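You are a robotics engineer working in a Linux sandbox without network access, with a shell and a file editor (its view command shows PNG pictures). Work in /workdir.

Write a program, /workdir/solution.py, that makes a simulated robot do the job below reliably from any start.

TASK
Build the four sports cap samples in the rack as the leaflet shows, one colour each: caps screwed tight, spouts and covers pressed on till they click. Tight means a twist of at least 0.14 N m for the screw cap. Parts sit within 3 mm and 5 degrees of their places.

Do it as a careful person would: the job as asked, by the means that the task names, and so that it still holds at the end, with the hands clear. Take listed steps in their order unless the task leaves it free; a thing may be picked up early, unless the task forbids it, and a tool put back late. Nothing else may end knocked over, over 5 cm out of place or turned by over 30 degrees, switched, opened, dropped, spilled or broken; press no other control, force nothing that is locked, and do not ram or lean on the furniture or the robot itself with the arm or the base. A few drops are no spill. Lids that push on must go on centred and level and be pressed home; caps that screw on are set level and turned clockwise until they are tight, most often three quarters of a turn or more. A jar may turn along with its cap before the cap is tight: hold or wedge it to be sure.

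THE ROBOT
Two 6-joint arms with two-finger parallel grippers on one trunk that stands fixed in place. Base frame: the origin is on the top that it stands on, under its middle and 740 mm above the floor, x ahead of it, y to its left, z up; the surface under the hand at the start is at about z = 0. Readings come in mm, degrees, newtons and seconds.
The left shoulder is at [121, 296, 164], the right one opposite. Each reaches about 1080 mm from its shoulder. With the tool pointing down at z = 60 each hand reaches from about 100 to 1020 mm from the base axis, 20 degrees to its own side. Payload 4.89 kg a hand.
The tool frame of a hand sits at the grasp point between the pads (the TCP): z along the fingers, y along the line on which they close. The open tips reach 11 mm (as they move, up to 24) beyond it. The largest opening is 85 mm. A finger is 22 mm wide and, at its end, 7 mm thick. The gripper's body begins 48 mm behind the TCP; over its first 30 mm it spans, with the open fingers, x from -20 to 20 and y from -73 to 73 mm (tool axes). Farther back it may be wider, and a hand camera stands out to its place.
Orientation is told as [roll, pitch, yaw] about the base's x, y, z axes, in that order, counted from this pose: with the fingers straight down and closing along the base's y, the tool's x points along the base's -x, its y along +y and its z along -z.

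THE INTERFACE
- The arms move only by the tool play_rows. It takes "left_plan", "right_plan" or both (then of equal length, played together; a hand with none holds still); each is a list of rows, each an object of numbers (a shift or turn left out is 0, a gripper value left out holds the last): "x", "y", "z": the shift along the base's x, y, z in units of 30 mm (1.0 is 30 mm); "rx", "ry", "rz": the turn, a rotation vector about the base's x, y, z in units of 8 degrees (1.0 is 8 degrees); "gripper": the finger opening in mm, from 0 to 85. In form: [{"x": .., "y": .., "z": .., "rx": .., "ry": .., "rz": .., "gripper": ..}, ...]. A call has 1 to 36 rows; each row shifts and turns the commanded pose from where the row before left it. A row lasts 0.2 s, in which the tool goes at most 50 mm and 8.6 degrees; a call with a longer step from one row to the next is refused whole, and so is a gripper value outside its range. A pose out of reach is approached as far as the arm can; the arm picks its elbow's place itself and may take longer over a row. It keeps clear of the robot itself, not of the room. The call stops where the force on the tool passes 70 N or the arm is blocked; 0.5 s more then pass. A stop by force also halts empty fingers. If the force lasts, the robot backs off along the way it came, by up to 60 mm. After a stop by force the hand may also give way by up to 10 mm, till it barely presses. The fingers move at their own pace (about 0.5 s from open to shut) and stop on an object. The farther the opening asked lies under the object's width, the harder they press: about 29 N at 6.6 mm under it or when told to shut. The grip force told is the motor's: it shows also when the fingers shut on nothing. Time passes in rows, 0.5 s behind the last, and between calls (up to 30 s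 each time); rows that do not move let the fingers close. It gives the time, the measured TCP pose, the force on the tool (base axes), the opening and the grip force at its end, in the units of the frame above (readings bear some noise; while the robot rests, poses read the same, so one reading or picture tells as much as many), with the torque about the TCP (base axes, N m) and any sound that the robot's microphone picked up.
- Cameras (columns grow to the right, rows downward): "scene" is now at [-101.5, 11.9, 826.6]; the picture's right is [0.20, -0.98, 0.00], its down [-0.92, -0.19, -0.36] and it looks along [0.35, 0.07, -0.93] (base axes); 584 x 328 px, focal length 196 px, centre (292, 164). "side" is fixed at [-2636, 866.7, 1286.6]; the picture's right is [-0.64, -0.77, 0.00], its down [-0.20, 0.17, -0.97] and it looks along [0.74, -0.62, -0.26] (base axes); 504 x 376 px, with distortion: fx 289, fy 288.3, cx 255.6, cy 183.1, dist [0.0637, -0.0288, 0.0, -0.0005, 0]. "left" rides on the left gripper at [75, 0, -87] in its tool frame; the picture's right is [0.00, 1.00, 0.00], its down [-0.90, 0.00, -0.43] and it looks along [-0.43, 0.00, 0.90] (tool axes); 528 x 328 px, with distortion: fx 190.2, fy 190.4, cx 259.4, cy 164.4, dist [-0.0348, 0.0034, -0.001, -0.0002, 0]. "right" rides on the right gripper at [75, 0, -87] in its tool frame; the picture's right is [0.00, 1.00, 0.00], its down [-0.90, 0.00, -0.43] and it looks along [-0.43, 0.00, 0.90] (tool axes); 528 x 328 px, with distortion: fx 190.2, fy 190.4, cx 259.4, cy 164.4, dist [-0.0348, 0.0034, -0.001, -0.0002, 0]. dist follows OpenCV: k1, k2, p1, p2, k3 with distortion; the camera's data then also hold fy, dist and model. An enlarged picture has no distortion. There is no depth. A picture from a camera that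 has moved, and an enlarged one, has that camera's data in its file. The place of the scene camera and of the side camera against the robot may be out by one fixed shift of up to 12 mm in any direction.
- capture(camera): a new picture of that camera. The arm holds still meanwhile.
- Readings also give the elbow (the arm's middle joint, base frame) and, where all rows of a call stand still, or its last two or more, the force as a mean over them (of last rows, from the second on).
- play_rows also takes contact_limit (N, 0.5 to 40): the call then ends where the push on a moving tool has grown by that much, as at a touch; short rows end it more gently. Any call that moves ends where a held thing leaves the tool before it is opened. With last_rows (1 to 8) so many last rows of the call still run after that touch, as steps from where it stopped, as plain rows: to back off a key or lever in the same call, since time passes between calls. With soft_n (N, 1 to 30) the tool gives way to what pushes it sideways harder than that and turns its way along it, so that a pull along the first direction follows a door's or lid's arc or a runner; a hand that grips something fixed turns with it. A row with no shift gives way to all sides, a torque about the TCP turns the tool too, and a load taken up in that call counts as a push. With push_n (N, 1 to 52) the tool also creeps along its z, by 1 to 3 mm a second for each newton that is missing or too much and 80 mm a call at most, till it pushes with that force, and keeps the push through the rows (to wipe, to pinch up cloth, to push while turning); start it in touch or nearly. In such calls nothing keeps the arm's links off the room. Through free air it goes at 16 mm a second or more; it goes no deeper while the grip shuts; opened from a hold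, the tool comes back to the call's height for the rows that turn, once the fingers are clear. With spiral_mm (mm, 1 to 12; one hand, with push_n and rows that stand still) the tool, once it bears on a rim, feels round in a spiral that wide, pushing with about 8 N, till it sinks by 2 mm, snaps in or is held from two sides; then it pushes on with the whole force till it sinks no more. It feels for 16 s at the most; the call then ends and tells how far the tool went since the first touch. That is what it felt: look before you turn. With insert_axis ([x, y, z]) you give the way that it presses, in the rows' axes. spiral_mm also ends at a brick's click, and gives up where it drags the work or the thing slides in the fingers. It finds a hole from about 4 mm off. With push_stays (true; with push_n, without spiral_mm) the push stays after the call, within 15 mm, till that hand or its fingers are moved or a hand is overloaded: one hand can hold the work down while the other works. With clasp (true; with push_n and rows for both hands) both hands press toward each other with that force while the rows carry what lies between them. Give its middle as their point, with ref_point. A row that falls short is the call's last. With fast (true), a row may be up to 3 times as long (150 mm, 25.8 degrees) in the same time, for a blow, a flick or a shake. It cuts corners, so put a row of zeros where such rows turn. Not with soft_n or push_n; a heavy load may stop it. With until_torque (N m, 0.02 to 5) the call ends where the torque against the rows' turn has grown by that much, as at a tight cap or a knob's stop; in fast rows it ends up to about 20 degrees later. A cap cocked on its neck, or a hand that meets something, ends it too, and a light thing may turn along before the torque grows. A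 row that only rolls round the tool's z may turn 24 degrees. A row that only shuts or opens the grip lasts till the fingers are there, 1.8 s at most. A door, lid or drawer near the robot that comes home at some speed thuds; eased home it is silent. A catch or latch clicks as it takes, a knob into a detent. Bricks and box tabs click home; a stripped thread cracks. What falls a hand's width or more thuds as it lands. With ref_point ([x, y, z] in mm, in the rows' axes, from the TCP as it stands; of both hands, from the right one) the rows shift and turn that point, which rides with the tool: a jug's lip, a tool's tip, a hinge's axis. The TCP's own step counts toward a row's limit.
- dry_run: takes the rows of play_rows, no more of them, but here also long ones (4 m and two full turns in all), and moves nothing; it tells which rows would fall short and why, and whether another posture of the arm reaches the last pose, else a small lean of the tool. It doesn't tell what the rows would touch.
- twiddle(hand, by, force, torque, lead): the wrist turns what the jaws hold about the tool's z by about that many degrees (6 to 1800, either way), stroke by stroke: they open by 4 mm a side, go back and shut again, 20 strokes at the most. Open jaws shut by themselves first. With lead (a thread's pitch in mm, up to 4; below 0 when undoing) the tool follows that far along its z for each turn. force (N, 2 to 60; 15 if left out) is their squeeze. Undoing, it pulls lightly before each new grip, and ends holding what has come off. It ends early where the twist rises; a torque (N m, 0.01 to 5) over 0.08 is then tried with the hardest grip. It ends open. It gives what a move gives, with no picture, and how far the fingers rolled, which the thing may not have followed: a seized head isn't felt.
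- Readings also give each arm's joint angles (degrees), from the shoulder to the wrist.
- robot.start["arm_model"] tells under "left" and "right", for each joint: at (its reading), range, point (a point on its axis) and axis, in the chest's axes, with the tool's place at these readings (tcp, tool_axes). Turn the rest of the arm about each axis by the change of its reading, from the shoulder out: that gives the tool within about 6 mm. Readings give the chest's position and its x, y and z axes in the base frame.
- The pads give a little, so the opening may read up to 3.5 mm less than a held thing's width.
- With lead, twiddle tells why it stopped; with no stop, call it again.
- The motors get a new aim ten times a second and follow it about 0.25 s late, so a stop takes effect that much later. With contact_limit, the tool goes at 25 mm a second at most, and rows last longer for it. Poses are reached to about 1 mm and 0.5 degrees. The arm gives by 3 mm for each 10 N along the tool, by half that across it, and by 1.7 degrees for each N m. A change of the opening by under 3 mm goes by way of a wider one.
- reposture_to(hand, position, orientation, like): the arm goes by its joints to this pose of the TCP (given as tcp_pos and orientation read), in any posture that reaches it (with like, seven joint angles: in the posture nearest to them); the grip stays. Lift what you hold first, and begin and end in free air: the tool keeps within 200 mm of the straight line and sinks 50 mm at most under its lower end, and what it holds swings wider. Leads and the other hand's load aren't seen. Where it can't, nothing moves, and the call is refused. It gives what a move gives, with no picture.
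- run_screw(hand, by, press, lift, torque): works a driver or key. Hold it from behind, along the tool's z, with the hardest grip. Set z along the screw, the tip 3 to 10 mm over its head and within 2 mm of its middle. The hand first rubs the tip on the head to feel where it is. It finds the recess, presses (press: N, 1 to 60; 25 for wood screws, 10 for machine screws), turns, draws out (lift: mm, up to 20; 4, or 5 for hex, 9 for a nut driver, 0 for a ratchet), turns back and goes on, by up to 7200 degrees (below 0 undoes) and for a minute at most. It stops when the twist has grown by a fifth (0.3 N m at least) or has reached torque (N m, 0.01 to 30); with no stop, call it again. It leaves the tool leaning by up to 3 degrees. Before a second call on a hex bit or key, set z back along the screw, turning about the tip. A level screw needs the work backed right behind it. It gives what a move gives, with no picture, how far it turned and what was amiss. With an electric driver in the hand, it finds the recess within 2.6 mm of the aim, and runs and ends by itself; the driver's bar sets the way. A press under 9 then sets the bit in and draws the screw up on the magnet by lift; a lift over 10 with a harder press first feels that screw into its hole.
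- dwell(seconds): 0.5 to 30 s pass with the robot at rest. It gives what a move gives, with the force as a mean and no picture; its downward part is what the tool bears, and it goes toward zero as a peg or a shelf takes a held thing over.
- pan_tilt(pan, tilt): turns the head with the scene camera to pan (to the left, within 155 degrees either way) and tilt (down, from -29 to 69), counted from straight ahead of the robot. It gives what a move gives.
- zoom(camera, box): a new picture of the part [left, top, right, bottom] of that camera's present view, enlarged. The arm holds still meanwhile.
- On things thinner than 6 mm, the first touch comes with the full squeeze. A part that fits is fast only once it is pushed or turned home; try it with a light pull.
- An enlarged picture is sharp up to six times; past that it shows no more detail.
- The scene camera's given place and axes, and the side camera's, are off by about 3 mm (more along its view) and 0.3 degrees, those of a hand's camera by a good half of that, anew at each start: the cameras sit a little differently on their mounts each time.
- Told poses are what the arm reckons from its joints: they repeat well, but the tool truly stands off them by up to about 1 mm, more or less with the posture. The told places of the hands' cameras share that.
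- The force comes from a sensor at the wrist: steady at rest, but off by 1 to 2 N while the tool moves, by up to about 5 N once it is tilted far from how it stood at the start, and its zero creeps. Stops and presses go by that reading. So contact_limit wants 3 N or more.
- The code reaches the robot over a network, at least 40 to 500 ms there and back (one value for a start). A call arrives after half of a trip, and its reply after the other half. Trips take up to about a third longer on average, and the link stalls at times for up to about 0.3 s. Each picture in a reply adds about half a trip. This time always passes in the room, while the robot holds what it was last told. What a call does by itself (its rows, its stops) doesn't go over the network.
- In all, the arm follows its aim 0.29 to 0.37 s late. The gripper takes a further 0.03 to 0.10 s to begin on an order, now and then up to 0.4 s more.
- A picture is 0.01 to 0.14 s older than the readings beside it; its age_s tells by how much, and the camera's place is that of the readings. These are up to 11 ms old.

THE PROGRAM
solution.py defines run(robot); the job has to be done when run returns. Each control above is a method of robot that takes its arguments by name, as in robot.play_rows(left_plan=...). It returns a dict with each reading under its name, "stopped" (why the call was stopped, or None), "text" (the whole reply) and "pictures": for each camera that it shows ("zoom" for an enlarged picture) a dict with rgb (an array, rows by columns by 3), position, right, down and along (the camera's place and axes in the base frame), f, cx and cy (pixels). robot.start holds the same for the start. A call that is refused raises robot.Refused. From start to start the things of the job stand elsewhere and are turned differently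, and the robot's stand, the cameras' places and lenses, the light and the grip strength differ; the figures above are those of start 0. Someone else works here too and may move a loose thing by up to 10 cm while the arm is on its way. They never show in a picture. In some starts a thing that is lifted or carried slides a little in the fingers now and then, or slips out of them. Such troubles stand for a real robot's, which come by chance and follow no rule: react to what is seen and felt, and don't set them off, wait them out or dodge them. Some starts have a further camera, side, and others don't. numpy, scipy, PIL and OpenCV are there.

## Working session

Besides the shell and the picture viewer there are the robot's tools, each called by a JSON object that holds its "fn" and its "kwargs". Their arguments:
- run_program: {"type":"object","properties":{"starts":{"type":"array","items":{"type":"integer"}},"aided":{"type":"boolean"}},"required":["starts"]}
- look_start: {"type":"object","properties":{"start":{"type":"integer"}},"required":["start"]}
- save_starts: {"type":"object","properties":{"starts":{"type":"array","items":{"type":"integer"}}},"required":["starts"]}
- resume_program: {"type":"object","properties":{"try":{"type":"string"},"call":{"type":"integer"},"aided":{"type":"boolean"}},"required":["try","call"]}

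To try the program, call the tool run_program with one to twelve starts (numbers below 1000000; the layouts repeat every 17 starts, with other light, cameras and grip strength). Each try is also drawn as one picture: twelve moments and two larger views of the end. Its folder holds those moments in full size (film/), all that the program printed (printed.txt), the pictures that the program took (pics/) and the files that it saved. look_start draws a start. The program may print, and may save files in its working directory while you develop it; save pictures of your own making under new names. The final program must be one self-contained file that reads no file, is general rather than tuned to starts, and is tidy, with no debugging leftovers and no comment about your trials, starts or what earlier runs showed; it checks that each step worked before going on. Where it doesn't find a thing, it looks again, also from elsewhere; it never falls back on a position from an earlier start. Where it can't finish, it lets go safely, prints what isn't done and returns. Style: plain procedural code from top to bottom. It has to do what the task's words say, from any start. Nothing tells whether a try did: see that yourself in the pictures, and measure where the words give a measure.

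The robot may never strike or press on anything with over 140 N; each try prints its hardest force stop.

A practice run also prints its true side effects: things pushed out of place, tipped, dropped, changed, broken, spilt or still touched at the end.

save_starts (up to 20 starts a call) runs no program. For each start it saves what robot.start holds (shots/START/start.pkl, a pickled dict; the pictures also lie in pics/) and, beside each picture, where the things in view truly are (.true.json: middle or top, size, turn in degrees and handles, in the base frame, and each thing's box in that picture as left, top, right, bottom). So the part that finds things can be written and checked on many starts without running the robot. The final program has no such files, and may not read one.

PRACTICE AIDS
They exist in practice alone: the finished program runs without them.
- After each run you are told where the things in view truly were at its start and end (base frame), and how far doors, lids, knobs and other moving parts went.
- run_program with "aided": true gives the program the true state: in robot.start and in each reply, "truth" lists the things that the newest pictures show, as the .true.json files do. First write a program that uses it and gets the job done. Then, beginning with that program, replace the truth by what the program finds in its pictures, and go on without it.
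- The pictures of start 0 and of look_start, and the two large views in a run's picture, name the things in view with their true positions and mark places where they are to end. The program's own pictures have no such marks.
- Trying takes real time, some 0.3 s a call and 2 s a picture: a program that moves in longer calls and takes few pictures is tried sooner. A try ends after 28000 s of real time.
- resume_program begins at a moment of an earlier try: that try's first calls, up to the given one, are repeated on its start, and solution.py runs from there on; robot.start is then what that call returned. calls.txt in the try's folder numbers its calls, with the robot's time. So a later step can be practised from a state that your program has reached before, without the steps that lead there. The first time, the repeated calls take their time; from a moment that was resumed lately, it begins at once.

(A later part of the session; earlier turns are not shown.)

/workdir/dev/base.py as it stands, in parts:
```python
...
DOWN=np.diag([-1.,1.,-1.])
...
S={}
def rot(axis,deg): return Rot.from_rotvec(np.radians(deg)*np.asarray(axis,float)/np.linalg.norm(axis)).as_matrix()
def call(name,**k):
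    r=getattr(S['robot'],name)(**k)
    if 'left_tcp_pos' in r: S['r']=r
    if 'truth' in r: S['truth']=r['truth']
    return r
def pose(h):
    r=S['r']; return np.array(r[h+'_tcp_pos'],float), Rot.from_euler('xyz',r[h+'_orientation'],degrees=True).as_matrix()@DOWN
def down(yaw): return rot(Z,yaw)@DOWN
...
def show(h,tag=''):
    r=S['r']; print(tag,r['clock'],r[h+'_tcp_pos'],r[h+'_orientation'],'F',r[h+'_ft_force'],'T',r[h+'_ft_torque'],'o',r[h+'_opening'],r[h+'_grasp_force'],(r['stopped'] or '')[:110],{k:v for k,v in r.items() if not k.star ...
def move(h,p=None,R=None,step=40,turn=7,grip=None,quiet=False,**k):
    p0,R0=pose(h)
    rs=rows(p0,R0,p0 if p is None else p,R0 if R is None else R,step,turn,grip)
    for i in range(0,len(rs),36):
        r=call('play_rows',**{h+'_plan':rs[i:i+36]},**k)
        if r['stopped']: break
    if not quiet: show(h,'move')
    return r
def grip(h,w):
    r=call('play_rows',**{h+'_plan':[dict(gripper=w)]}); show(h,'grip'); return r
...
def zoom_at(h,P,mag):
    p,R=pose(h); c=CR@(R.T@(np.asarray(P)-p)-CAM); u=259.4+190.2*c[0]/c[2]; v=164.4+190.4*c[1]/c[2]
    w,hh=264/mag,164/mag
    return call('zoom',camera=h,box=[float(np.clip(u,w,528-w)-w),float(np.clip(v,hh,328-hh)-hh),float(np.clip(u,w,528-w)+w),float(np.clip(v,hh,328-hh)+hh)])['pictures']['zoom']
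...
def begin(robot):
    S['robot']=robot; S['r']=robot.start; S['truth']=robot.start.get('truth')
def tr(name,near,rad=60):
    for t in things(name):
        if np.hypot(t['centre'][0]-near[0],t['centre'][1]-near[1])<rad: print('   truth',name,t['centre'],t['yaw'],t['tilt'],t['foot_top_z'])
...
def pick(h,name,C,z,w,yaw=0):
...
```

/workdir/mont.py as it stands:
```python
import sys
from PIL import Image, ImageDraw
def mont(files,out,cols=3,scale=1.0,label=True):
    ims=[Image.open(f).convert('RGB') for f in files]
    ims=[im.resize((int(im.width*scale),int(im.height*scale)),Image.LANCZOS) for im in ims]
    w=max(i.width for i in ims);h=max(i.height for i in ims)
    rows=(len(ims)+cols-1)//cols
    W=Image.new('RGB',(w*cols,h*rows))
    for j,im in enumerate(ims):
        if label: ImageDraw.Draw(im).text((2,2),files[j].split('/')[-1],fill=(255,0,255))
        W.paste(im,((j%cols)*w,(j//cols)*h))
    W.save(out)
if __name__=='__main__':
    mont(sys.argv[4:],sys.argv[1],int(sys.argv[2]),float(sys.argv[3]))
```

View /workdir/pics/a.png

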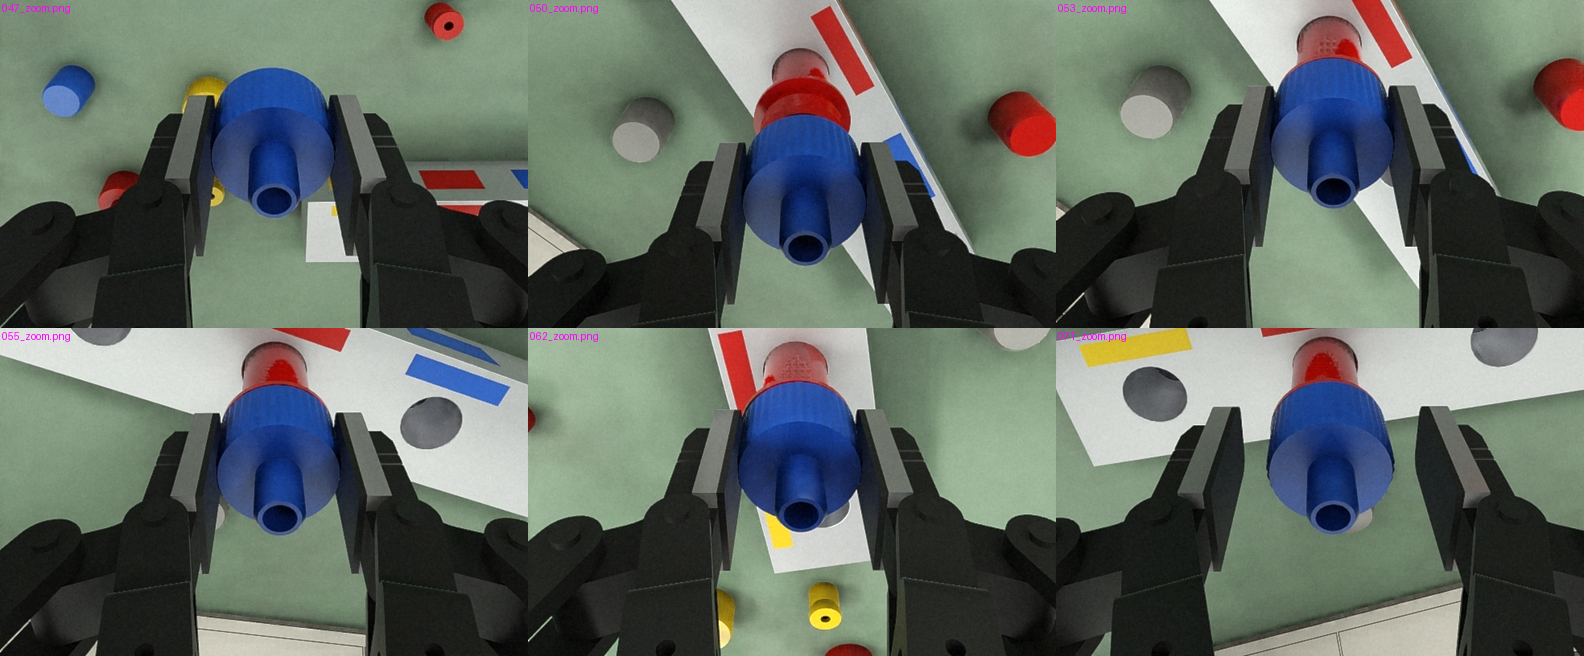

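```bash
cd /workdir; cat > dev/e5.py <<'E'
def run(robot):
    begin(robot)
    h='left'
    a=np.array([np.cos(np.radians(4)),np.sin(np.radians(4)),0])
    G=np.array([326,402,24.])-5*a
    R=rot(Z,4)@rot([0,1,0],40)@DOWN
    T=G-12*R[:,2]
    move(h,T+[0,0,150],R,grip=42,quiet=True)
    move(h,T+[0,0,40],R,quiet=True)
    move(h,T,R,contact_limit=8)
    grip(h,0)
    move(h,T+[0,0,120],R,step=20,quiet=True)
    R2=rot(Z,-40)@rot([0,1,0],-50)@DOWN
    H=np.array([300.,33,42])
    G2=H+[0,0,41.5+60]
    move(h,[420,200,220],down(0),quiet=True)
    move(h,G2-12*R2[:,2]+[0,0,40],R2,quiet=True)
    move(h,G2-12*R2[:,2]+[0,0,-50],R2,quiet=True)
    move(h,G2-12*R2[:,2]+[0,0,-80],R2,contact_limit=8)
    grip(h,45)
    p,R=pose(h)
    move(h,p-40*R[:,2],R)
    R3=rot(Z,-40)@rot([0,1,0],-65)@DOWN
    T=np.array([300,33,63.])-12*R3[:,2]
    move(h,T-40*R3[:,2],R3)
    zoom_at(h,H+[0,0,30],1.5); tr('preform',H)
    h='right'
    H=np.array([300.,33,0])
    C=pick(h,'screw cap',[162,-112],26,55)
    move(h,H+[0,0,170],down(90))
    move(h,H+[0,0,135],down(90))
    zoom_at(h,H+[0,0,105],2.5); tr('screw cap',H,20)
    move(h,H+[0,0,105],down(90),step=2,contact_limit=4)
    zoom_at(h,H+[0,0,105],2.5); tr('screw cap',H,20); tr('preform',H,20)
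    for i in range(3):
        r=call('play_rows',right_plan=[dict(rz=-1)]*5,push_n=6,until_torque=0.2); show(h,'turn')
        zoom_at('left',H+[0,0,90],2.5); tr('screw cap',H,20); tr('preform',H,20)
E
cat dev/base.py dev/e5.py > solution.py
```

```text
(no output)
```

{"fn": "run_program", "kwargs": {"starts": [4], "aided": true}}

```text
start 4: the program ran to its end; ended at 45 s after 30 calls; force stops 0; side effects: sc blue cap is still touched; picture: runs/011_start4/film.png
truly, at the start (base frame, mm): sample rack middle [300.0, 0.0, 21.0], turned -90.0 degrees; preform middle [334.0, 301.0, 24.0], turned -86.0 degrees; preform middle [326.0, 402.0, 24.0], turned -86.0 degrees; preform middle [338.0, 251.0, 24.0], turned -86.0 degrees; preform middle [330.0, 352.0, 24.0], turned -86.0 degrees; screw cap middle [273.0, -390.0, 17.0], turned 83.0 degrees; spout middle [287.0, -441.0, 9.0], turned 75.0 degrees; dust cover middle [392.0, -36.0, 12.0], turned 179.0 degrees; screw cap middle [162.0, -112.0, 17.0], turned 166.0 degrees; spout middle [106.0, -230.0, 9.0], turned -82.0 degrees; screw cap middle [295.0, -269.0, 17.0], turned -122.0 degrees; dust cover middle [220.0, 59.0, 12.0], turned 144.0 degrees; screw cap middle [217.0, -201.0, 17.0], turned 47.0 degrees; spout middle [288.0, -202.0, 9.0], turned 6.0 degrees; dust cover middle [350.0, -326.0, 12.0], turned 66.0 degrees; leaflet middle [580.0, 8.0, 133.0], turned -80.0 degrees
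truly, at the end (base frame, mm): sample rack middle [300.0, 0.0, 21.0], turned -90.0 degrees; preform middle [333.0, 302.0, 23.0], turned -86.0 degrees; preform middle [300.0, 33.0, 55.0], turned 158.0 degrees; preform middle [337.0, 252.0, 23.0], turned -86.0 degrees; preform middle [330.0, 353.0, 23.0], turned -86.0 degrees; screw cap middle [273.0, -390.0, 17.0], turned 83.0 degrees; spout middle [287.0, -441.0, 9.0], turned 75.0 degrees; dust cover middle [392.0, -36.0, 12.0], turned 179.0 degrees; screw cap middle [300.0, 33.0, 106.0], turned 144.0 degrees; spout middle [106.0, -230.0, 9.0], turned -82.0 degrees; dust cover middle [204.0, -292.0, 12.0], turned 116.0 degrees; screw cap middle [295.0, -269.0, 17.0], turned -122.0 degrees; spout middle [157.0, -52.0, 9.0], turned 97.0 degrees; dust cover middle [220.0, 59.0, 12.0], turned 144.0 degrees; screw cap middle [217.0, -201.0, 17.0], turned 47.0 degrees; spout middle [288.0, -202.0, 9.0], turned 6.0 degrees
0.9, -1.6, 0.9] T [0.11, -0.15, -0.12] o 42.1 0.1  
grip 8.6 [328.9, 402.4, 33.7] [0.0, 40.0, 3.6] F [-1.1, -1.4, 0.9] T [0.1, -0.15, -0.1] o 22.8 25.9  
move 18.4 [293.0, 39.4, 79.7] [-0.2, -50.1, -39.9] F [0.1, 2.5, -1.4] T [-0.23, -0.22, -0.3] o 22.8 25.8 stopped in row 1 (left hand): the force on the tool changed by as much as was asked; the commanded pose now li 
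grip 19.5 [293.0, 39.4, 79.7] [-0.2, -50.1, -39.8] F [0.1, 2.9, -1.3] T [-0.29, -0.24, -0.32] o 44.9 0.1  
move 20.4 [269.7, 58.8, 105.1] [-0.2, -50.2, -39.8] F [0.2, 2.1, -0.8] T [-0.16, -0.18, -0.24] o 44.9 0.2  
move 21.3 [268.6, 60.0, 101.6] [0.1, -52.6, -40.0] F [0.2, 2.8, -0.5] T [-0.19, -0.17, -0.32] o 44.9 0.0  {'left hand out of reach, approached as far as the arm can': "row 1 (row 1: the arm would meet the robot's body; short by 3.0 mm and 2.0 degrees)"}
   truth preform [300.0, 33.0, 55.0] -131.0 0 [8.0, 101.0]
move 28.7 [162.0, -111.8, 26.0] [0.1, -0.3, 0.2] F [0.1, 0.0, 0.0] T [-0.01, 0.0, 0.0] o 55.2 0.0  
grip 30.4 [161.9, -111.9, 26.2] [0.1, -0.3, 0.2] F [0.3, -0.4, 0.2] T [0.05, 0.04, 0.0] o 32.4 25.4  
move 35.4 [300.9, 32.6, 169.6] [-0.1, 0.4, 89.9] F [-0.3, -0.7, 0.1] T [0.1, -0.06, 0.01] o 32.4 25.6  
move 36.3 [299.6, 32.7, 134.7] [-0.2, -0.1, 89.9] F [-0.1, -0.5, 0.1] T [0.07, -0.02, -0.01] o 32.4 25.5  
   truth screw cap [300.0, 32.0, 126.0] -104.0 0 [109.0, 143.0]
move 39.4 [299.5, 33.2, 115.7] [-0.2, -0.2, 89.9] F [-0.4, -0.4, 0.5] T [0.11, -0.01, 0.0] o 32.4 25.4 stopped in row 12 (right hand): the force on the tool changed by as much as was asked; the commanded pose now  
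   truth screw cap [300.0, 33.0, 107.0] -104.0 0 [89.0, 124.0]
   truth preform [300.0, 33.0, 55.0] -131.0 0 [8.0, 101.0]
turn 41.2 [300.4, 33.5, 115.2] [0.1, -0.3, 50.0] F [-1.3, -1.2, 7.3] T [-0.01, 0.01, 0.01] o 32.4 25.6  
   truth screw cap [301.0, 33.0, 106.0] -144.0 0 [89.0, 123.0]
   truth preform [301.0, 33.0, 54.0] -154.0 0 [8.0, 101.0]
turn 43.0 [300.6, 33.6, 115.1] [0.2, -0.2, 10.0] F [-0.7, -0.6, 5.1] T [-0.01, 0.03, 0.01] o 32.4 25.4  
   truth screw cap [301.0, 33.0, 106.0] 176.0 0 [89.0, 123.0]
   truth preform [301.0, 34.0, 54.0] -179.0 0 [8.0, 101.0]
turn 44.8 [300.2, 33.3, 115.1] [0.4, 0.0, -22.3] F [0.0, -0.7, -0.4] T [0.09, 0.01, 0.01] o 32.4 25.6 stopped in row 5 (right hand): the torque grew by the amount asked; the commanded pose is now the measured one 
   truth screw cap [300.0, 33.0, 106.0] 144.0 0 [89.0, 123.0]
   truth preform [300.0, 33.0, 55.0] 158.0 0 [8.0, 101.0]
```

```bash
cd /workdir; d=$(ls -d runs/* | tail -1); head -12 $d/printed.txt | cut -c1-320; cat $d/calls.txt | tail -12; python3 mont.py pics/a.png 3 1 $(ls $d/pics/*zoom.png)
```

```text
move 6.8 [328.9, 402.4, 33.6] [0.0, 40.0, 3.6] F [-0.9, -1.6, 0.9] T [0.11, -0.15, -0.12] o 42.1 0.1  
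grip 8.6 [328.9, 402.4, 33.7] [0.0, 40.0, 3.6] F [-1.1, -1.4, 0.9] T [0.1, -0.15, -0.1] o 22.8 25.9  
move 18.4 [293.0, 39.4, 79.7] [-0.2, -50.1, -39.9] F [0.1, 2.5, -1.4] T [-0.23, -0.22, -0.3] o 22.8 25.8 stopped in row 1 (left hand): the force on the tool changed by as much as was asked; the commanded pose now li 
grip 19.5 [293.0, 39.4, 79.7] [-0.2, -50.1, -39.8] F [0.1, 2.9, -1.3] T [-0.29, -0.24, -0.32] o 44.9 0.1  
move 20.4 [269.7, 58.8, 105.1] [-0.2, -50.2, -39.8] F [0.2, 2.1, -0.8] T [-0.16, -0.18, -0.24] o 44.9 0.2  
move 21.3 [268.6, 60.0, 101.6] [0.1, -52.6, -40.0] F [0.2, 2.8, -0.5] T [-0.19, -0.17, -0.32] o 44.9 0.0  {'left hand out of reach, approached as far as the arm can': "row 1 (row 1: the arm would meet the robot's body; short by 3.0 mm and 2.0 degrees)"}
   truth preform [300.0, 33.0, 55.0] -131.0 0 [8.0, 101.0]
move 28.7 [162.0, -111.8, 26.0] [0.1, -0.3, 0.2] F [0.1, 0.0, 0.0] T [-0.01, 0.0, 0.0] o 55.2 0.0  
grip 30.4 [161.9, -111.9, 26.2] [0.1, -0.3, 0.2] F [0.3, -0.4, 0.2] T [0.05, 0.04, 0.0] o 32.4 25.4  
move 35.4 [300.9, 32.6, 169.6] [-0.1, 0.4, 89.9] F [-0.3, -0.7, 0.1] T [0.1, -0.06, 0.01] o 32.4 25.6  
move 36.3 [299.6, 32.7, 134.7] [-0.2, -0.1, 89.9] F [-0.1, -0.5, 0.1] T [0.07, -0.02, -0.01] o 32.4 25.5  
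   truth screw cap [300.0, 32.0, 126.0] -104.0 0 [109.0, 143.0]
19 32.1 s play_rows
20 35.4 s play_rows
21 36.3 s play_rows
22 36.4 s zoom
23 39.4 s play_rows
24 39.4 s zoom
25 41.2 s play_rows
26 41.2 s zoom
27 43.0 s play_rows
28 43.0 s zoom
29 44.8 s play_rows
30 44.9 s zoom
```

View /workdir/pics/a.png

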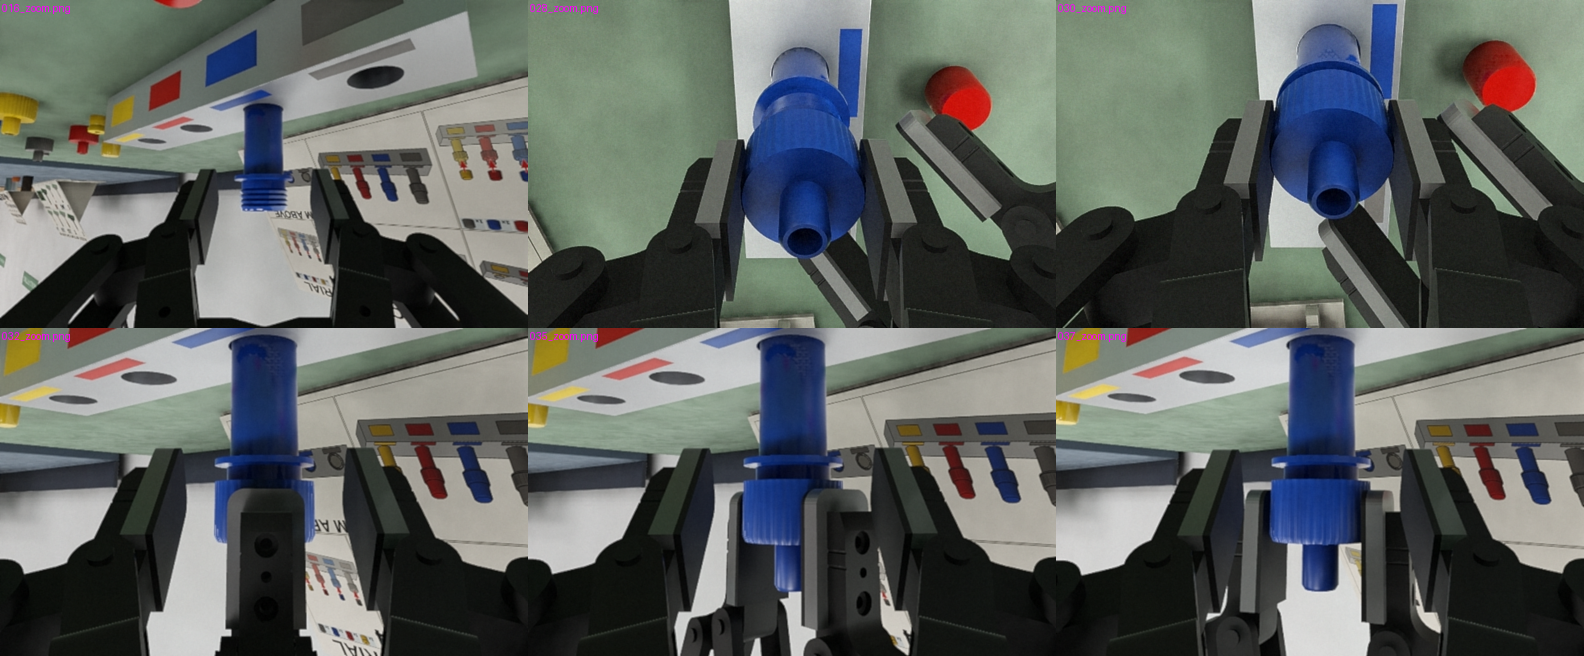

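```bash
cd /workdir; cat > dev/e6.py <<'E'
def run(robot):
    begin(robot)
    H=np.array([300.,33,0])
    p,R=pose('left'); move('left',p+[-10,25,60],R,quiet=True); move('left',[400,300,250],down(0),quiet=True)
    h='right'
    def st():
        call('capture',camera=h); tr('screw cap',H,20); tr('preform',H,20); tr('sample rack',H,70)
    for i in range(8):
        r=call('play_rows',right_plan=[dict(y=1/30),{},{}]); show(h,'side')
        if i%2: st()
        if r['right_ft_force'][1]<-12: break
    for i in range(5):
        r=call('play_rows',right_plan=[dict(rz=-1,z=-0.06/30)]*5); show(h,'turn'); st()
E
cat dev/base.py dev/e6.py > solution.py
```

```text
(no output)
```

{"fn": "resume_program", "kwargs": {"try": "011_start4", "call": 24, "aided": true}}

```text
start 4: the program ran to its end; ended at 61 s after 24 calls; force stops 0; side effects: none; picture: runs/012_start4/film.png
truly, at the start (base frame, mm): sample rack middle [300.0, 0.0, 21.0], turned -90.0 degrees; preform middle [334.0, 301.0, 24.0], turned -86.0 degrees; preform middle [326.0, 402.0, 24.0], turned -86.0 degrees; preform middle [338.0, 251.0, 24.0], turned -86.0 degrees; preform middle [330.0, 352.0, 24.0], turned -86.0 degrees; screw cap middle [273.0, -390.0, 17.0], turned 83.0 degrees; spout middle [287.0, -441.0, 9.0], turned 75.0 degrees; dust cover middle [392.0, -36.0, 12.0], turned 179.0 degrees; screw cap middle [162.0, -112.0, 17.0], turned 166.0 degrees; spout middle [106.0, -230.0, 9.0], turned -82.0 degrees; screw cap middle [295.0, -269.0, 17.0], turned -122.0 degrees; dust cover middle [220.0, 59.0, 12.0], turned 144.0 degrees; screw cap middle [217.0, -201.0, 17.0], turned 47.0 degrees; spout middle [288.0, -202.0, 9.0], turned 6.0 degrees; dust cover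 middle [350.0, -326.0, 12.0], turned 66.0 degrees; leaflet middle [580.0, 8.0, 133.0], turned -80.0 degrees
truly, at the end (base frame, mm): sample rack middle [275.0, -4.0, 21.0], turned -84.0 degrees; preform middle [333.0, 302.0, 23.0], turned -86.0 degrees; preform middle [374.0, 87.0, 14.0], turned -143.0 degrees; preform middle [337.0, 252.0, 23.0], turned -86.0 degrees; preform middle [330.0, 353.0, 23.0], turned -86.0 degrees; screw cap middle [273.0, -390.0, 17.0], turned 83.0 degrees; spout middle [287.0, -441.0, 9.0], turned 75.0 degrees; dust cover middle [392.0, -36.0, 12.0], turned 179.0 degrees; screw cap middle [407.0, 47.0, 18.0], turned 149.0 degrees; spout middle [106.0, -230.0, 9.0], turned -82.0 degrees; dust cover middle [204.0, -292.0, 12.0], turned 116.0 degrees; screw cap middle [295.0, -269.0, 17.0], turned -122.0 degrees; spout middle [157.0, -52.0, 9.0], turned 97.0 degrees; dust cover middle [220.0, 59.0, 12.0], turned 144.0 degrees; screw cap middle [217.0, -201.0, 17.0], turned 47.0 degrees; dust cover middle [350.0, -326.0, 12.0], turned 66.0 degrees
  
side 46.6 [299.4, 35.7, 115.4] [-0.1, 0.4, 89.9] F [-0.8, -4.6, 1.3] T [-0.18, 0.06, -0.01] o 32.4 25.5  
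   truth screw cap [300.0, 35.0, 107.0] -104.0 1 [89.0, 124.0]
   truth preform [300.0, 34.0, 55.0] -131.0 1 [8.0, 102.0]
   truth sample rack [300.0, 0.0, 21.0] -90.0 0 [0.0, 42.0]
side 48.1 [299.4, 36.7, 115.5] [-0.1, 0.4, 89.9] F [-0.5, -4.5, 1.4] T [-0.21, 0.11, 0.0] o 32.4 25.7  
side 49.4 [299.7, 38.2, 115.6] [0.0, 0.5, 89.9] F [-0.9, -4.7, 1.3] T [-0.23, 0.08, 0.0] o 32.4 25.5  
   truth screw cap [300.0, 38.0, 107.0] -105.0 4 [88.0, 125.0]
   truth preform [300.0, 35.0, 55.0] -131.0 4 [7.0, 103.0]
   truth sample rack [300.0, 0.0, 21.0] -90.0 0 [0.0, 42.0]
side 50.8 [299.8, 38.7, 115.6] [0.0, 0.5, 89.8] F [-1.2, -6.0, 1.4] T [-0.2, 0.08, -0.02] o 32.4 25.6  
side 52.1 [300.2, 39.9, 115.6] [0.0, 0.5, 89.8] F [-1.2, -6.6, 1.6] T [-0.15, 0.07, -0.02] o 32.4 25.7  
   truth screw cap [301.0, 40.0, 107.0] -105.0 4 [88.0, 125.0]
   truth preform [300.0, 36.0, 55.0] -132.0 4 [7.0, 103.0]
   truth sample rack [300.0, 1.0, 21.0] -90.0 0 [0.0, 42.0]
turn 53.9 [301.3, 39.7, 115.3] [-0.7, -0.3, 50.1] F [1.6, -5.2, 0.6] T [-0.19, -0.27, 0.04] o 32.4 26.6  
   truth screw cap [302.0, 40.0, 106.0] -144.0 3 [88.0, 125.0]
   truth preform [301.0, 37.0, 55.0] -133.0 3 [7.0, 102.0]
   truth sample rack [300.0, 2.0, 21.0] -90.0 0 [0.0, 42.0]
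turn 55.8 [297.9, 39.3, 114.9] [-0.6, 0.0, 11.0] F [-9.2, -7.9, 2.5] T [-0.21, -0.12, 0.42] o 32.4 25.5  
   truth screw cap [298.0, 39.0, 106.0] 176.0 1 [89.0, 123.0]
   truth preform [298.0, 38.0, 55.0] -146.0 1 [8.0, 102.0]
   truth sample rack [299.0, 4.0, 21.0] -90.0 0 [0.0, 42.0]
turn 57.6 [299.2, 36.5, 117.9] [2.8, 0.8, -27.6] F [-6.1, -23.6, 11.4] T [1.67, -0.32, 1.21] o 32.4 25.7  
   truth screw cap [300.0, 37.0, 109.0] 138.0 2 [91.0, 127.0]
   truth preform [299.0, 39.0, 58.0] 179.0 2 [10.0, 105.0]
   truth sample rack [299.0, 7.0, 21.0] -90.0 0 [0.0, 42.0]
turn 59.4 [294.6, 22.6, 122.8] [10.9, 4.0, -52.9] F [19.4, 1.1, 0.5] T [0.09, -0.05, -0.16] o 16.1 11.6 stopped in row 5 (right hand): the held thing left the tool; the commanded pose is now the measured one 
   truth sample rack [275.0, -4.0, 21.0] -84.0 0 [0.0, 42.0]
turn 60.6 [296.2, 19.0, 128.6] [10.4, 2.6, -59.3] F [5.2, -2.1, 2.1] T [-0.01, -0.04, 0.31] o 14.0 25.7 stopped in row 3 (left hand): the arm was blocked (hand on the other arm); the commanded pose is now the measu {'stops so far': 1}
   truth sample rack [275.0, -4.0, 21.0] -84.0 0 [0.0, 42.0]
```

```bash
cd /workdir; d=$(ls -d runs/* | tail -1); head -22 $d/printed.txt | cut -c1-220
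```

```text
side 42.6 [299.4, 34.0, 115.4] [-0.2, 0.0, 89.9] F [0.5, -1.2, 0.7] T [0.02, 0.08, 0.01] o 32.4 25.6  
side 43.9 [299.5, 34.7, 115.4] [-0.1, 0.2, 89.9] F [-0.2, -3.0, 0.7] T [-0.03, 0.12, 0.0] o 32.4 25.9  
   truth screw cap [300.0, 34.0, 107.0] -104.0 0 [89.0, 124.0]
   truth preform [300.0, 34.0, 55.0] -131.0 0 [8.0, 101.0]
   truth sample rack [300.0, 0.0, 21.0] -90.0 0 [0.0, 42.0]
side 45.3 [299.4, 35.0, 115.4] [-0.1, 0.3, 89.9] F [-0.7, -3.9, 0.9] T [-0.06, 0.07, 0.0] o 32.4 25.5  
side 46.6 [299.4, 35.7, 115.4] [-0.1, 0.4, 89.9] F [-0.8, -4.6, 1.3] T [-0.18, 0.06, -0.01] o 32.4 25.5  
   truth screw cap [300.0, 35.0, 107.0] -104.0 1 [89.0, 124.0]
   truth preform [300.0, 34.0, 55.0] -131.0 1 [8.0, 102.0]
   truth sample rack [300.0, 0.0, 21.0] -90.0 0 [0.0, 42.0]
side 48.1 [299.4, 36.7, 115.5] [-0.1, 0.4, 89.9] F [-0.5, -4.5, 1.4] T [-0.21, 0.11, 0.0] o 32.4 25.7  
side 49.4 [299.7, 38.2, 115.6] [0.0, 0.5, 89.9] F [-0.9, -4.7, 1.3] T [-0.23, 0.08, 0.0] o 32.4 25.5  
   truth screw cap [300.0, 38.0, 107.0] -105.0 4 [88.0, 125.0]
   truth preform [300.0, 35.0, 55.0] -131.0 4 [7.0, 103.0]
   truth sample rack [300.0, 0.0, 21.0] -90.0 0 [0.0, 42.0]
side 50.8 [299.8, 38.7, 115.6] [0.0, 0.5, 89.8] F [-1.2, -6.0, 1.4] T [-0.2, 0.08, -0.02] o 32.4 25.6  
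side 52.1 [300.2, 39.9, 115.6] [0.0, 0.5, 89.8] F [-1.2, -6.6, 1.6] T [-0.15, 0.07, -0.02] o 32.4 25.7  
   truth screw cap [301.0, 40.0, 107.0] -105.0 4 [88.0, 125.0]
   truth preform [300.0, 36.0, 55.0] -132.0 4 [7.0, 103.0]
   truth sample rack [300.0, 1.0, 21.0] -90.0 0 [0.0, 42.0]
turn 53.9 [301.3, 39.7, 115.3] [-0.7, -0.3, 50.1] F [1.6, -5.2, 0.6] T [-0.19, -0.27, 0.04] o 32.4 26.6  
   truth screw cap [302.0, 40.0, 106.0] -144.0 3 [88.0, 125.0]
```

```bash
cd /workdir; sed -n 10,16p runs/011_start4/calls.txt; cat > dev/e6.py <<'E'
def run(robot):
    begin(robot)
    H=np.array([300.,33,0])
    p,R=pose('left'); move('left',p+[0,0,60],R); move('left',[400,300,250],down(0))
    h='right'
    def st():
        call('capture',camera=h); tr('screw cap',H,20); tr('preform',H,20); tr('sample rack',H,70)
    C=pick(h,'screw cap',[162,-112],26,55)
    move(h,H+[0,0,170],down(160),quiet=True)
    move(h,H+[0,0,135],down(160),quiet=True)
    move(h,H+[0,0,105],down(160),step=2,contact_limit=4)
    st()
    r=call('play_rows',right_plan=[{}]*10,push_n=15); show(h,'push')
    for i in range(4):
        r=call('play_rows',right_plan=[dict(y=1.5/30),{},{}]); show(h,'side')
        if r['right_ft_force'][1]<-6: break
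    st()
    for i in range(7):
        r=call('play_rows',right_plan=[dict(rz=-1,z=-0.06/30)]*5); show(h,'turn'); st()
E
cat dev/base.py dev/e6.py > solution.py
```

```text
10 19.5 s play_rows
11 20.4 s play_rows
12 21.3 s play_rows
13 21.4 s zoom
14 25.1 s play_rows
15 25.1 s capture
16 26.2 s play_rows
```

{"fn": "resume_program", "kwargs": {"try": "011_start4", "call": 11, "aided": true}}

```text
start 4: the program ran to its end; ended at 63 s after 31 calls; force stops 0; side effects: sc blue cap is still touched; picture: runs/013_start4/film.png
truly, at the start (base frame, mm): sample rack middle [300.0, 0.0, 21.0], turned -90.0 degrees; preform middle [334.0, 301.0, 24.0], turned -86.0 degrees; preform middle [326.0, 402.0, 24.0], turned -86.0 degrees; preform middle [338.0, 251.0, 24.0], turned -86.0 degrees; preform middle [330.0, 352.0, 24.0], turned -86.0 degrees; screw cap middle [273.0, -390.0, 17.0], turned 83.0 degrees; spout middle [287.0, -441.0, 9.0], turned 75.0 degrees; dust cover middle [392.0, -36.0, 12.0], turned 179.0 degrees; screw cap middle [162.0, -112.0, 17.0], turned 166.0 degrees; spout middle [106.0, -230.0, 9.0], turned -82.0 degrees; screw cap middle [295.0, -269.0, 17.0], turned -122.0 degrees; dust cover middle [220.0, 59.0, 12.0], turned 144.0 degrees; screw cap middle [217.0, -201.0, 17.0], turned 47.0 degrees; spout middle [288.0, -202.0, 9.0], turned 6.0 degrees; dust cover middle [350.0, -326.0, 12.0], turned 66.0 degrees; leaflet middle [580.0, 8.0, 133.0], turned -80.0 degrees
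truly, at the end (base frame, mm): sample rack middle [300.0, 0.0, 21.0], turned -90.0 degrees; preform middle [333.0, 302.0, 23.0], turned -86.0 degrees; preform middle [301.0, 35.0, 54.0], turned -140.0 degrees; preform middle [337.0, 252.0, 23.0], turned -86.0 degrees; preform middle [330.0, 353.0, 23.0], turned -86.0 degrees; screw cap middle [273.0, -390.0, 17.0], turned 83.0 degrees; spout middle [287.0, -441.0, 9.0], turned 75.0 degrees; dust cover middle [392.0, -36.0, 12.0], turned 179.0 degrees; screw cap middle [302.0, 37.0, 104.0], turned 44.0 degrees; spout middle [106.0, -230.0, 9.0], turned -82.0 degrees; dust cover middle [204.0, -292.0, 12.0], turned 116.0 degrees; screw cap middle [295.0, -269.0, 17.0], turned -122.0 degrees; dust cover middle [220.0, 59.0, 12.0], turned 144.0 degrees; screw cap middle [217.0, -201.0, 17.0], turned 47.0 degrees; dust cover middle [350.0, -326.0, 12.0], turned 66.0 degrees; preform cradle middle [333.0, 327.0, 12.0], turned -86.0 degrees
 33.9, 115.5] [0.2, -0.3, 159.8] F [-2.0, -3.4, 16.2] T [-0.19, 0.2, 0.01] o 32.4 25.7  
side 48.9 [299.9, 34.8, 115.6] [0.6, -0.2, 159.8] F [-2.7, -6.0, 17.0] T [-0.31, 0.18, -0.01] o 32.4 26.1  
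side 50.2 [299.7, 35.5, 115.3] [0.7, -0.1, 159.9] F [-2.8, -6.5, 16.6] T [-0.39, 0.19, 0.0] o 32.4 25.0  
   truth screw cap [301.0, 35.0, 106.0] -35.0 1 [89.0, 124.0]
   truth preform [300.0, 34.0, 54.0] -131.0 1 [7.0, 101.0]
   truth sample rack [300.0, 0.0, 21.0] -90.0 0 [0.0, 42.0]
turn 52.0 [300.2, 36.2, 114.9] [0.5, 0.4, 120.2] F [-1.9, -6.0, 16.3] T [-0.16, 0.15, 0.02] o 32.4 25.9  
   truth screw cap [301.0, 36.0, 106.0] -74.0 2 [88.0, 124.0]
   truth preform [300.0, 34.0, 54.0] -133.0 2 [7.0, 101.0]
   truth sample rack [300.0, 0.0, 21.0] -90.0 0 [0.0, 42.0]
turn 53.8 [300.4, 36.6, 114.4] [-0.3, 0.0, 80.3] F [-0.1, -3.5, 15.6] T [-0.13, -0.03, 0.02] o 32.4 25.7  
   truth screw cap [301.0, 36.0, 106.0] -115.0 2 [88.0, 123.0]
   truth preform [300.0, 34.0, 54.0] -134.0 2 [7.0, 102.0]
   truth sample rack [300.0, 0.0, 21.0] -90.0 0 [0.0, 42.0]
turn 55.6 [301.2, 36.3, 114.2] [-0.7, -0.4, 40.0] F [2.4, -3.6, 15.1] T [-0.22, -0.22, 0.02] o 32.4 25.8  
   truth screw cap [302.0, 36.0, 105.0] -155.0 2 [88.0, 123.0]
   truth preform [300.0, 34.0, 54.0] -136.0 2 [7.0, 102.0]
   truth sample rack [300.0, 0.0, 21.0] -90.0 0 [0.0, 42.0]
turn 57.4 [301.2, 35.8, 113.5] [-0.7, -0.6, 0.2] F [2.4, -6.9, 15.6] T [-0.39, -0.19, 0.05] o 32.4 25.4  
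   truth screw cap [302.0, 36.0, 105.0] 165.0 2 [87.0, 123.0]
   truth preform [300.0, 34.0, 54.0] -137.0 2 [7.0, 101.0]
   truth sample rack [300.0, 0.0, 21.0] -90.0 0 [0.0, 42.0]
turn 59.2 [300.7, 35.4, 113.1] [-0.5, -0.7, -40.0] F [-0.2, -6.6, 16.7] T [-0.36, 0.17, 0.05] o 32.9 25.8  
   truth screw cap [301.0, 36.0, 105.0] 125.0 2 [87.0, 122.0]
   truth preform [300.0, 34.0, 54.0] -139.0 2 [7.0, 101.0]
   truth sample rack [300.0, 0.0, 21.0] -90.0 0 [0.0, 42.0]
turn 61.1 [300.4, 36.1, 112.6] [0.1, -0.8, -79.8] F [-1.0, -5.3, 15.6] T [-0.17, 0.06, 0.04] o 32.9 26.0  
   truth screw cap [301.0, 36.0, 105.0] 85.0 2 [87.0, 122.0]
   truth preform [300.0, 35.0, 54.0] -139.0 2 [7.0, 102.0]
   truth sample rack [300.0, 0.0, 21.0] -90.0 0 [0.0, 42.0]
turn 63.0 [300.7, 37.0, 112.1] [0.7, -0.4, -119.9] F [0.2, -3.8, 15.6] T [-0.11, -0.06, 0.04] o 32.4 25.8  
   truth screw cap [302.0, 37.0, 104.0] 44.0 3 [86.0, 122.0]
   truth preform [301.0, 35.0, 54.0] -140.0 3 [7.0, 102.0]
   truth sample rack [300.0, 0.0, 21.0] -90.0 0 [0.0, 42.0]
```

```bash
cd /workdir; d=$(ls -d runs/* | tail -1); head -20 $d/printed.txt | cut -c1-220
```

```text
move 21.5 [269.5, 58.8, 165.9] [-0.2, -50.2, -39.8] F [-0.1, 2.6, -0.6] T [-0.22, -0.19, -0.25] o 44.9 0.1  
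move 24.2 [400.5, 299.8, 250.4] [-0.3, 0.2, -0.2] F [-0.5, -0.3, 0.3] T [0.04, -0.1, -0.02] o 44.9 0.0  
move 31.5 [161.8, -111.7, 26.5] [0.0, -0.3, 0.2] F [0.3, -0.3, 0.1] T [0.05, 0.02, 0.01] o 55.2 0.0  
grip 32.6 [161.8, -111.8, 26.6] [0.0, -0.4, 0.2] F [0.0, -0.2, 0.6] T [0.03, -0.02, 0.02] o 32.4 25.9  
move 43.5 [299.8, 33.0, 115.8] [-0.1, -0.3, 159.8] F [-0.1, -0.3, 0.6] T [0.11, 0.03, 0.0] o 32.4 25.3 stopped in row 12 (right hand): the force on the tool changed by as much as was asked; the commanded pose now  
   truth screw cap [301.0, 33.0, 107.0] -35.0 0 [89.0, 124.0]
   truth preform [301.0, 33.0, 55.0] -131.0 0 [8.0, 101.0]
   truth sample rack [300.0, 0.0, 21.0] -90.0 0 [0.0, 42.0]
push 46.3 [300.1, 33.0, 115.5] [-0.2, -0.4, 159.8] F [-2.1, -1.4, 15.1] T [0.07, 0.17, 0.01] o 32.4 25.4  
side 47.6 [300.0, 33.9, 115.5] [0.2, -0.3, 159.8] F [-2.0, -3.4, 16.2] T [-0.19, 0.2, 0.01] o 32.4 25.7  
side 48.9 [299.9, 34.8, 115.6] [0.6, -0.2, 159.8] F [-2.7, -6.0, 17.0] T [-0.31, 0.18, -0.01] o 32.4 26.1  
side 50.2 [299.7, 35.5, 115.3] [0.7, -0.1, 159.9] F [-2.8, -6.5, 16.6] T [-0.39, 0.19, 0.0] o 32.4 25.0  
   truth screw cap [301.0, 35.0, 106.0] -35.0 1 [89.0, 124.0]
   truth preform [300.0, 34.0, 54.0] -131.0 1 [7.0, 101.0]
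   truth sample rack [300.0, 0.0, 21.0] -90.0 0 [0.0, 42.0]
turn 52.0 [300.2, 36.2, 114.9] [0.5, 0.4, 120.2] F [-1.9, -6.0, 16.3] T [-0.16, 0.15, 0.02] o 32.4 25.9  
   truth screw cap [301.0, 36.0, 106.0] -74.0 2 [88.0, 124.0]
   truth preform [300.0, 34.0, 54.0] -133.0 2 [7.0, 101.0]
   truth sample rack [300.0, 0.0, 21.0] -90.0 0 [0.0, 42.0]
turn 53.8 [300.4, 36.6, 114.4] [-0.3, 0.0, 80.3] F [-0.1, -3.5, 15.6] T [-0.13, -0.03, 0.02] o 32.4 25.7  
```

```bash
cd /workdir; tail -3 runs/013_start4/calls.txt
cat > dev/e7.py <<'E'
def run(robot):
    begin(robot)
    H=np.array([300.,33,0])
    h='right'
    def st():
        call('capture',camera=h); tr('screw cap',H,20); tr('preform',H,20); tr('sample rack',H,70)
    p,R=pose(h)
    grip(h,45)
    move(h,[301,35,112.5],down(0),quiet=True); move(h,[301,35,112.5],down(160),quiet=True)
    grip(h,0)
    r=call('play_rows',right_plan=[{}]*10,push_n=15); show(h,'push')
    for i in range(4):
        r=call('play_rows',right_plan=[dict(y=1/30),{},{}]); show(h,'side')
        if r['right_ft_force'][1]<-7: break
    st()
    for i in range(4):
        r=call('play_rows',right_plan=[dict(rz=-1,z=-0.06/30)]*5); show(h,'turn')
    st()
    for i in range(7):
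        r=call('play_rows',right_plan=[dict(rz=-1,z=-0.06/30)]*2+[{}]*3); show(h,'turn'); st()
E
cat dev/base.py dev/e7.py > solution.py
```

```text
40 61.1 s capture
41 63.0 s play_rows
42 63.0 s capture
```

{"fn": "resume_program", "kwargs": {"try": "013_start4", "call": 42, "aided": true}}

```text
start 4: the program ran to its end; ended at 102 s after 28 calls; force stops 0; side effects: sc blue cap is still touched; picture: runs/014_start4/film.png
truly, at the start (base frame, mm): sample rack middle [300.0, 0.0, 21.0], turned -90.0 degrees; preform middle [334.0, 301.0, 24.0], turned -86.0 degrees; preform middle [326.0, 402.0, 24.0], turned -86.0 degrees; preform middle [338.0, 251.0, 24.0], turned -86.0 degrees; preform middle [330.0, 352.0, 24.0], turned -86.0 degrees; screw cap middle [273.0, -390.0, 17.0], turned 83.0 degrees; spout middle [287.0, -441.0, 9.0], turned 75.0 degrees; dust cover middle [392.0, -36.0, 12.0], turned 179.0 degrees; screw cap middle [162.0, -112.0, 17.0], turned 166.0 degrees; spout middle [106.0, -230.0, 9.0], turned -82.0 degrees; screw cap middle [295.0, -269.0, 17.0], turned -122.0 degrees; dust cover middle [220.0, 59.0, 12.0], turned 144.0 degrees; screw cap middle [217.0, -201.0, 17.0], turned 47.0 degrees; spout middle [288.0, -202.0, 9.0], turned 6.0 degrees; dust cover middle [350.0, -326.0, 12.0], turned 66.0 degrees; leaflet middle [580.0, 8.0, 133.0], turned -80.0 degrees
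truly, at the end (base frame, mm): sample rack middle [300.0, 1.0, 21.0], turned -90.0 degrees; preform middle [333.0, 302.0, 23.0], turned -86.0 degrees; preform middle [301.0, 35.0, 54.0], turned -150.0 degrees; preform middle [337.0, 252.0, 23.0], turned -86.0 degrees; preform middle [330.0, 353.0, 23.0], turned -86.0 degrees; screw cap middle [273.0, -390.0, 17.0], turned 83.0 degrees; spout middle [287.0, -441.0, 9.0], turned 75.0 degrees; dust cover middle [392.0, -36.0, 12.0], turned 179.0 degrees; screw cap middle [303.0, 38.0, 102.0], turned 130.0 degrees; spout middle [106.0, -230.0, 9.0], turned -82.0 degrees; dust cover middle [204.0, -292.0, 12.0], turned 116.0 degrees; screw cap middle [295.0, -269.0, 17.0], turned -122.0 degrees; dust cover middle [220.0, 59.0, 12.0], turned 144.0 degrees; screw cap middle [217.0, -201.0, 17.0], turned 47.0 degrees; spout middle [288.0, -202.0, 9.0], turned 6.0 degrees; dust cover middle [350.0, -326.0, 12.0], turned 66.0 degrees
1.9] [0.2, 0.3, 80.3] F [-5.7, -7.2, 16.1] T [-0.04, 0.15, 0.04] o 33.6 25.5  
turn 87.6 [301.6, 37.0, 111.2] [-0.3, 0.0, 40.3] F [-2.9, -6.7, 13.4] T [-0.15, -0.12, 0.02] o 33.6 25.7  
turn 89.4 [302.1, 37.0, 110.4] [-0.7, -0.2, 0.1] F [-4.2, -9.1, 13.8] T [-0.28, -0.04, 0.03] o 33.6 25.7  
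   truth screw cap [304.0, 37.0, 103.0] -116.0 4 [84.0, 122.0]
   truth preform [302.0, 35.0, 54.0] -144.0 4 [7.0, 102.0]
   truth sample rack [300.0, 0.0, 21.0] -90.0 0 [0.0, 42.0]
turn 91.2 [302.1, 37.1, 110.1] [-0.9, -0.2, -15.8] F [-3.7, -8.1, 13.9] T [-0.46, 0.08, 0.01] o 34.0 26.1  
   truth screw cap [304.0, 37.0, 103.0] -132.0 4 [85.0, 121.0]
   truth preform [302.0, 35.0, 54.0] -145.0 4 [7.0, 102.0]
   truth sample rack [300.0, 0.0, 21.0] -90.0 0 [0.0, 42.0]
turn 93.0 [301.9, 37.2, 109.9] [-0.8, -0.3, -31.9] F [-4.1, -8.4, 13.5] T [-0.38, 0.15, -0.01] o 34.0 25.3  
   truth screw cap [304.0, 36.0, 103.0] -149.0 4 [85.0, 121.0]
   truth preform [301.0, 35.0, 54.0] -145.0 4 [7.0, 102.0]
   truth sample rack [300.0, 0.0, 21.0] -90.0 0 [0.0, 42.0]
turn 94.8 [301.7, 37.4, 109.8] [-0.6, -0.5, -47.9] F [-3.0, -6.0, 13.6] T [-0.32, 0.28, 0.0] o 34.0 26.2  
   truth screw cap [303.0, 36.0, 103.0] -165.0 3 [84.0, 121.0]
   truth preform [301.0, 35.0, 54.0] -147.0 3 [7.0, 102.0]
   truth sample rack [300.0, 1.0, 21.0] -90.0 0 [0.0, 42.0]
turn 96.6 [301.5, 37.9, 109.5] [-0.3, -0.4, -63.9] F [-3.0, -5.1, 13.1] T [-0.14, 0.23, 0.01] o 34.0 25.4  
   truth screw cap [303.0, 37.0, 103.0] 179.0 3 [84.0, 121.0]
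   truth preform [301.0, 35.0, 54.0] -148.0 3 [7.0, 102.0]
   truth sample rack [300.0, 1.0, 21.0] -90.0 0 [0.0, 42.0]
turn 98.4 [301.8, 38.1, 109.3] [-0.1, -0.3, -79.8] F [-1.9, -2.7, 12.5] T [-0.04, 0.18, 0.0] o 34.0 25.5  
   truth screw cap [303.0, 37.0, 102.0] 162.0 3 [84.0, 121.0]
   truth preform [301.0, 35.0, 54.0] -149.0 3 [7.0, 102.0]
   truth sample rack [300.0, 1.0, 21.0] -90.0 0 [0.0, 42.0]
turn 100.3 [302.3, 38.3, 109.0] [-0.1, -0.1, -95.8] F [-1.1, -3.1, 12.1] T [0.01, 0.12, -0.01] o 33.6 25.5  
   truth screw cap [303.0, 37.0, 102.0] 146.0 4 [84.0, 120.0]
   truth preform [301.0, 35.0, 54.0] -149.0 4 [7.0, 102.0]
   truth sample rack [300.0, 1.0, 21.0] -90.0 0 [0.0, 42.0]
turn 102.1 [302.8, 38.3, 108.7] [0.0, -0.2, -112.0] F [-1.1, -3.4, 12.4] T [0.0, 0.03, 0.01] o 33.6 25.8  
   truth screw cap [303.0, 38.0, 102.0] 130.0 4 [84.0, 121.0]
   truth preform [301.0, 35.0, 54.0] -150.0 4 [6.0, 102.0]
   truth sample rack [300.0, 1.0, 21.0] -90.0 0 [0.0, 42.0]
```

```bash
cd /workdir; d=$(ls -d runs/* | tail -1); head -20 $d/printed.txt | cut -c1-160
```

```text
grip 64.5 [300.8, 36.4, 112.2] [0.7, -0.3, -119.7] F [0.1, -0.9, 0.1] T [0.13, 0.0, 0.01] o 45.5 0.0  
grip 75.8 [302.5, 35.3, 114.1] [-0.2, 0.1, 160.1] F [-0.2, -0.9, 2.6] T [0.05, 0.01, 0.0] o 33.6 25.6  
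push 78.5 [302.5, 35.7, 113.8] [0.1, 0.3, 160.1] F [-0.3, -3.5, 15.3] T [-0.05, 0.12, 0.0] o 33.6 26.1  
side 79.8 [302.5, 35.7, 113.8] [0.1, 0.3, 160.1] F [-0.5, -3.2, 15.1] T [-0.08, 0.08, 0.01] o 33.6 25.5  
side 81.1 [302.5, 36.3, 113.6] [0.4, 0.4, 160.1] F [-0.9, -5.3, 15.7] T [-0.24, 0.02, 0.02] o 33.6 25.9  
side 82.4 [302.4, 37.1, 113.6] [0.7, 0.4, 160.2] F [-1.3, -8.1, 15.6] T [-0.37, 0.03, 0.02] o 33.6 26.2  
   truth screw cap [302.0, 37.0, 104.0] 45.0 3 [86.0, 122.0]
   truth preform [300.0, 35.0, 54.0] -141.0 3 [7.0, 102.0]
   truth sample rack [300.0, 0.0, 21.0] -90.0 0 [0.0, 42.0]
turn 84.2 [301.9, 37.2, 112.8] [0.5, 0.2, 120.4] F [-3.2, -7.6, 15.8] T [-0.09, 0.18, 0.01] o 34.0 25.7  
turn 85.9 [301.5, 37.2, 111.9] [0.2, 0.3, 80.3] F [-5.7, -7.2, 16.1] T [-0.04, 0.15, 0.04] o 33.6 25.5  
turn 87.6 [301.6, 37.0, 111.2] [-0.3, 0.0, 40.3] F [-2.9, -6.7, 13.4] T [-0.15, -0.12, 0.02] o 33.6 25.7  
turn 89.4 [302.1, 37.0, 110.4] [-0.7, -0.2, 0.1] F [-4.2, -9.1, 13.8] T [-0.28, -0.04, 0.03] o 33.6 25.7  
   truth screw cap [304.0, 37.0, 103.0] -116.0 4 [84.0, 122.0]
   truth preform [302.0, 35.0, 54.0] -144.0 4 [7.0, 102.0]
   truth sample rack [300.0, 0.0, 21.0] -90.0 0 [0.0, 42.0]
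turn 91.2 [302.1, 37.1, 110.1] [-0.9, -0.2, -15.8] F [-3.7, -8.1, 13.9] T [-0.46, 0.08, 0.01] o 34.0 26.1  
   truth screw cap [304.0, 37.0, 103.0] -132.0 4 [85.0, 121.0]
   truth preform [302.0, 35.0, 54.0] -145.0 4 [7.0, 102.0]
   truth sample rack [300.0, 0.0, 21.0] -90.0 0 [0.0, 42.0]
```

```bash
cd /workdir; tail -1 runs/014_start4/calls.txt; python3 - <<'E'
s=open('/workdir/dev/e7.py').read()
s=s.replace("[301,35,112.5]","[302,36,109]").replace("for i in range(4):\n        r=call('play_rows',right_plan=[dict(rz=-1,z=-0.06/30)]*5)","for i in range(2):\n        r=call('play_rows',right_plan=[dict(rz=-1,z=-0.06/30)]*5)").replace("range(7)","range(11)").replace("call('capture',camera=h); tr('screw cap',H,20); tr('preform',H,20); tr('sample rack',H,70)","call('capture',camera=h); print('     ',[(t['centre'],t['yaw'],t['tilt']) for t in S['truth'] if np.hypot(t['centre'][0]-300,t['centre'][1]-20)<30])")
open('/workdir/dev/e7.py','w').write(s)
E
cat dev/base.py dev/e7.py > solution.py
```

```text
70 102.2 s capture
```

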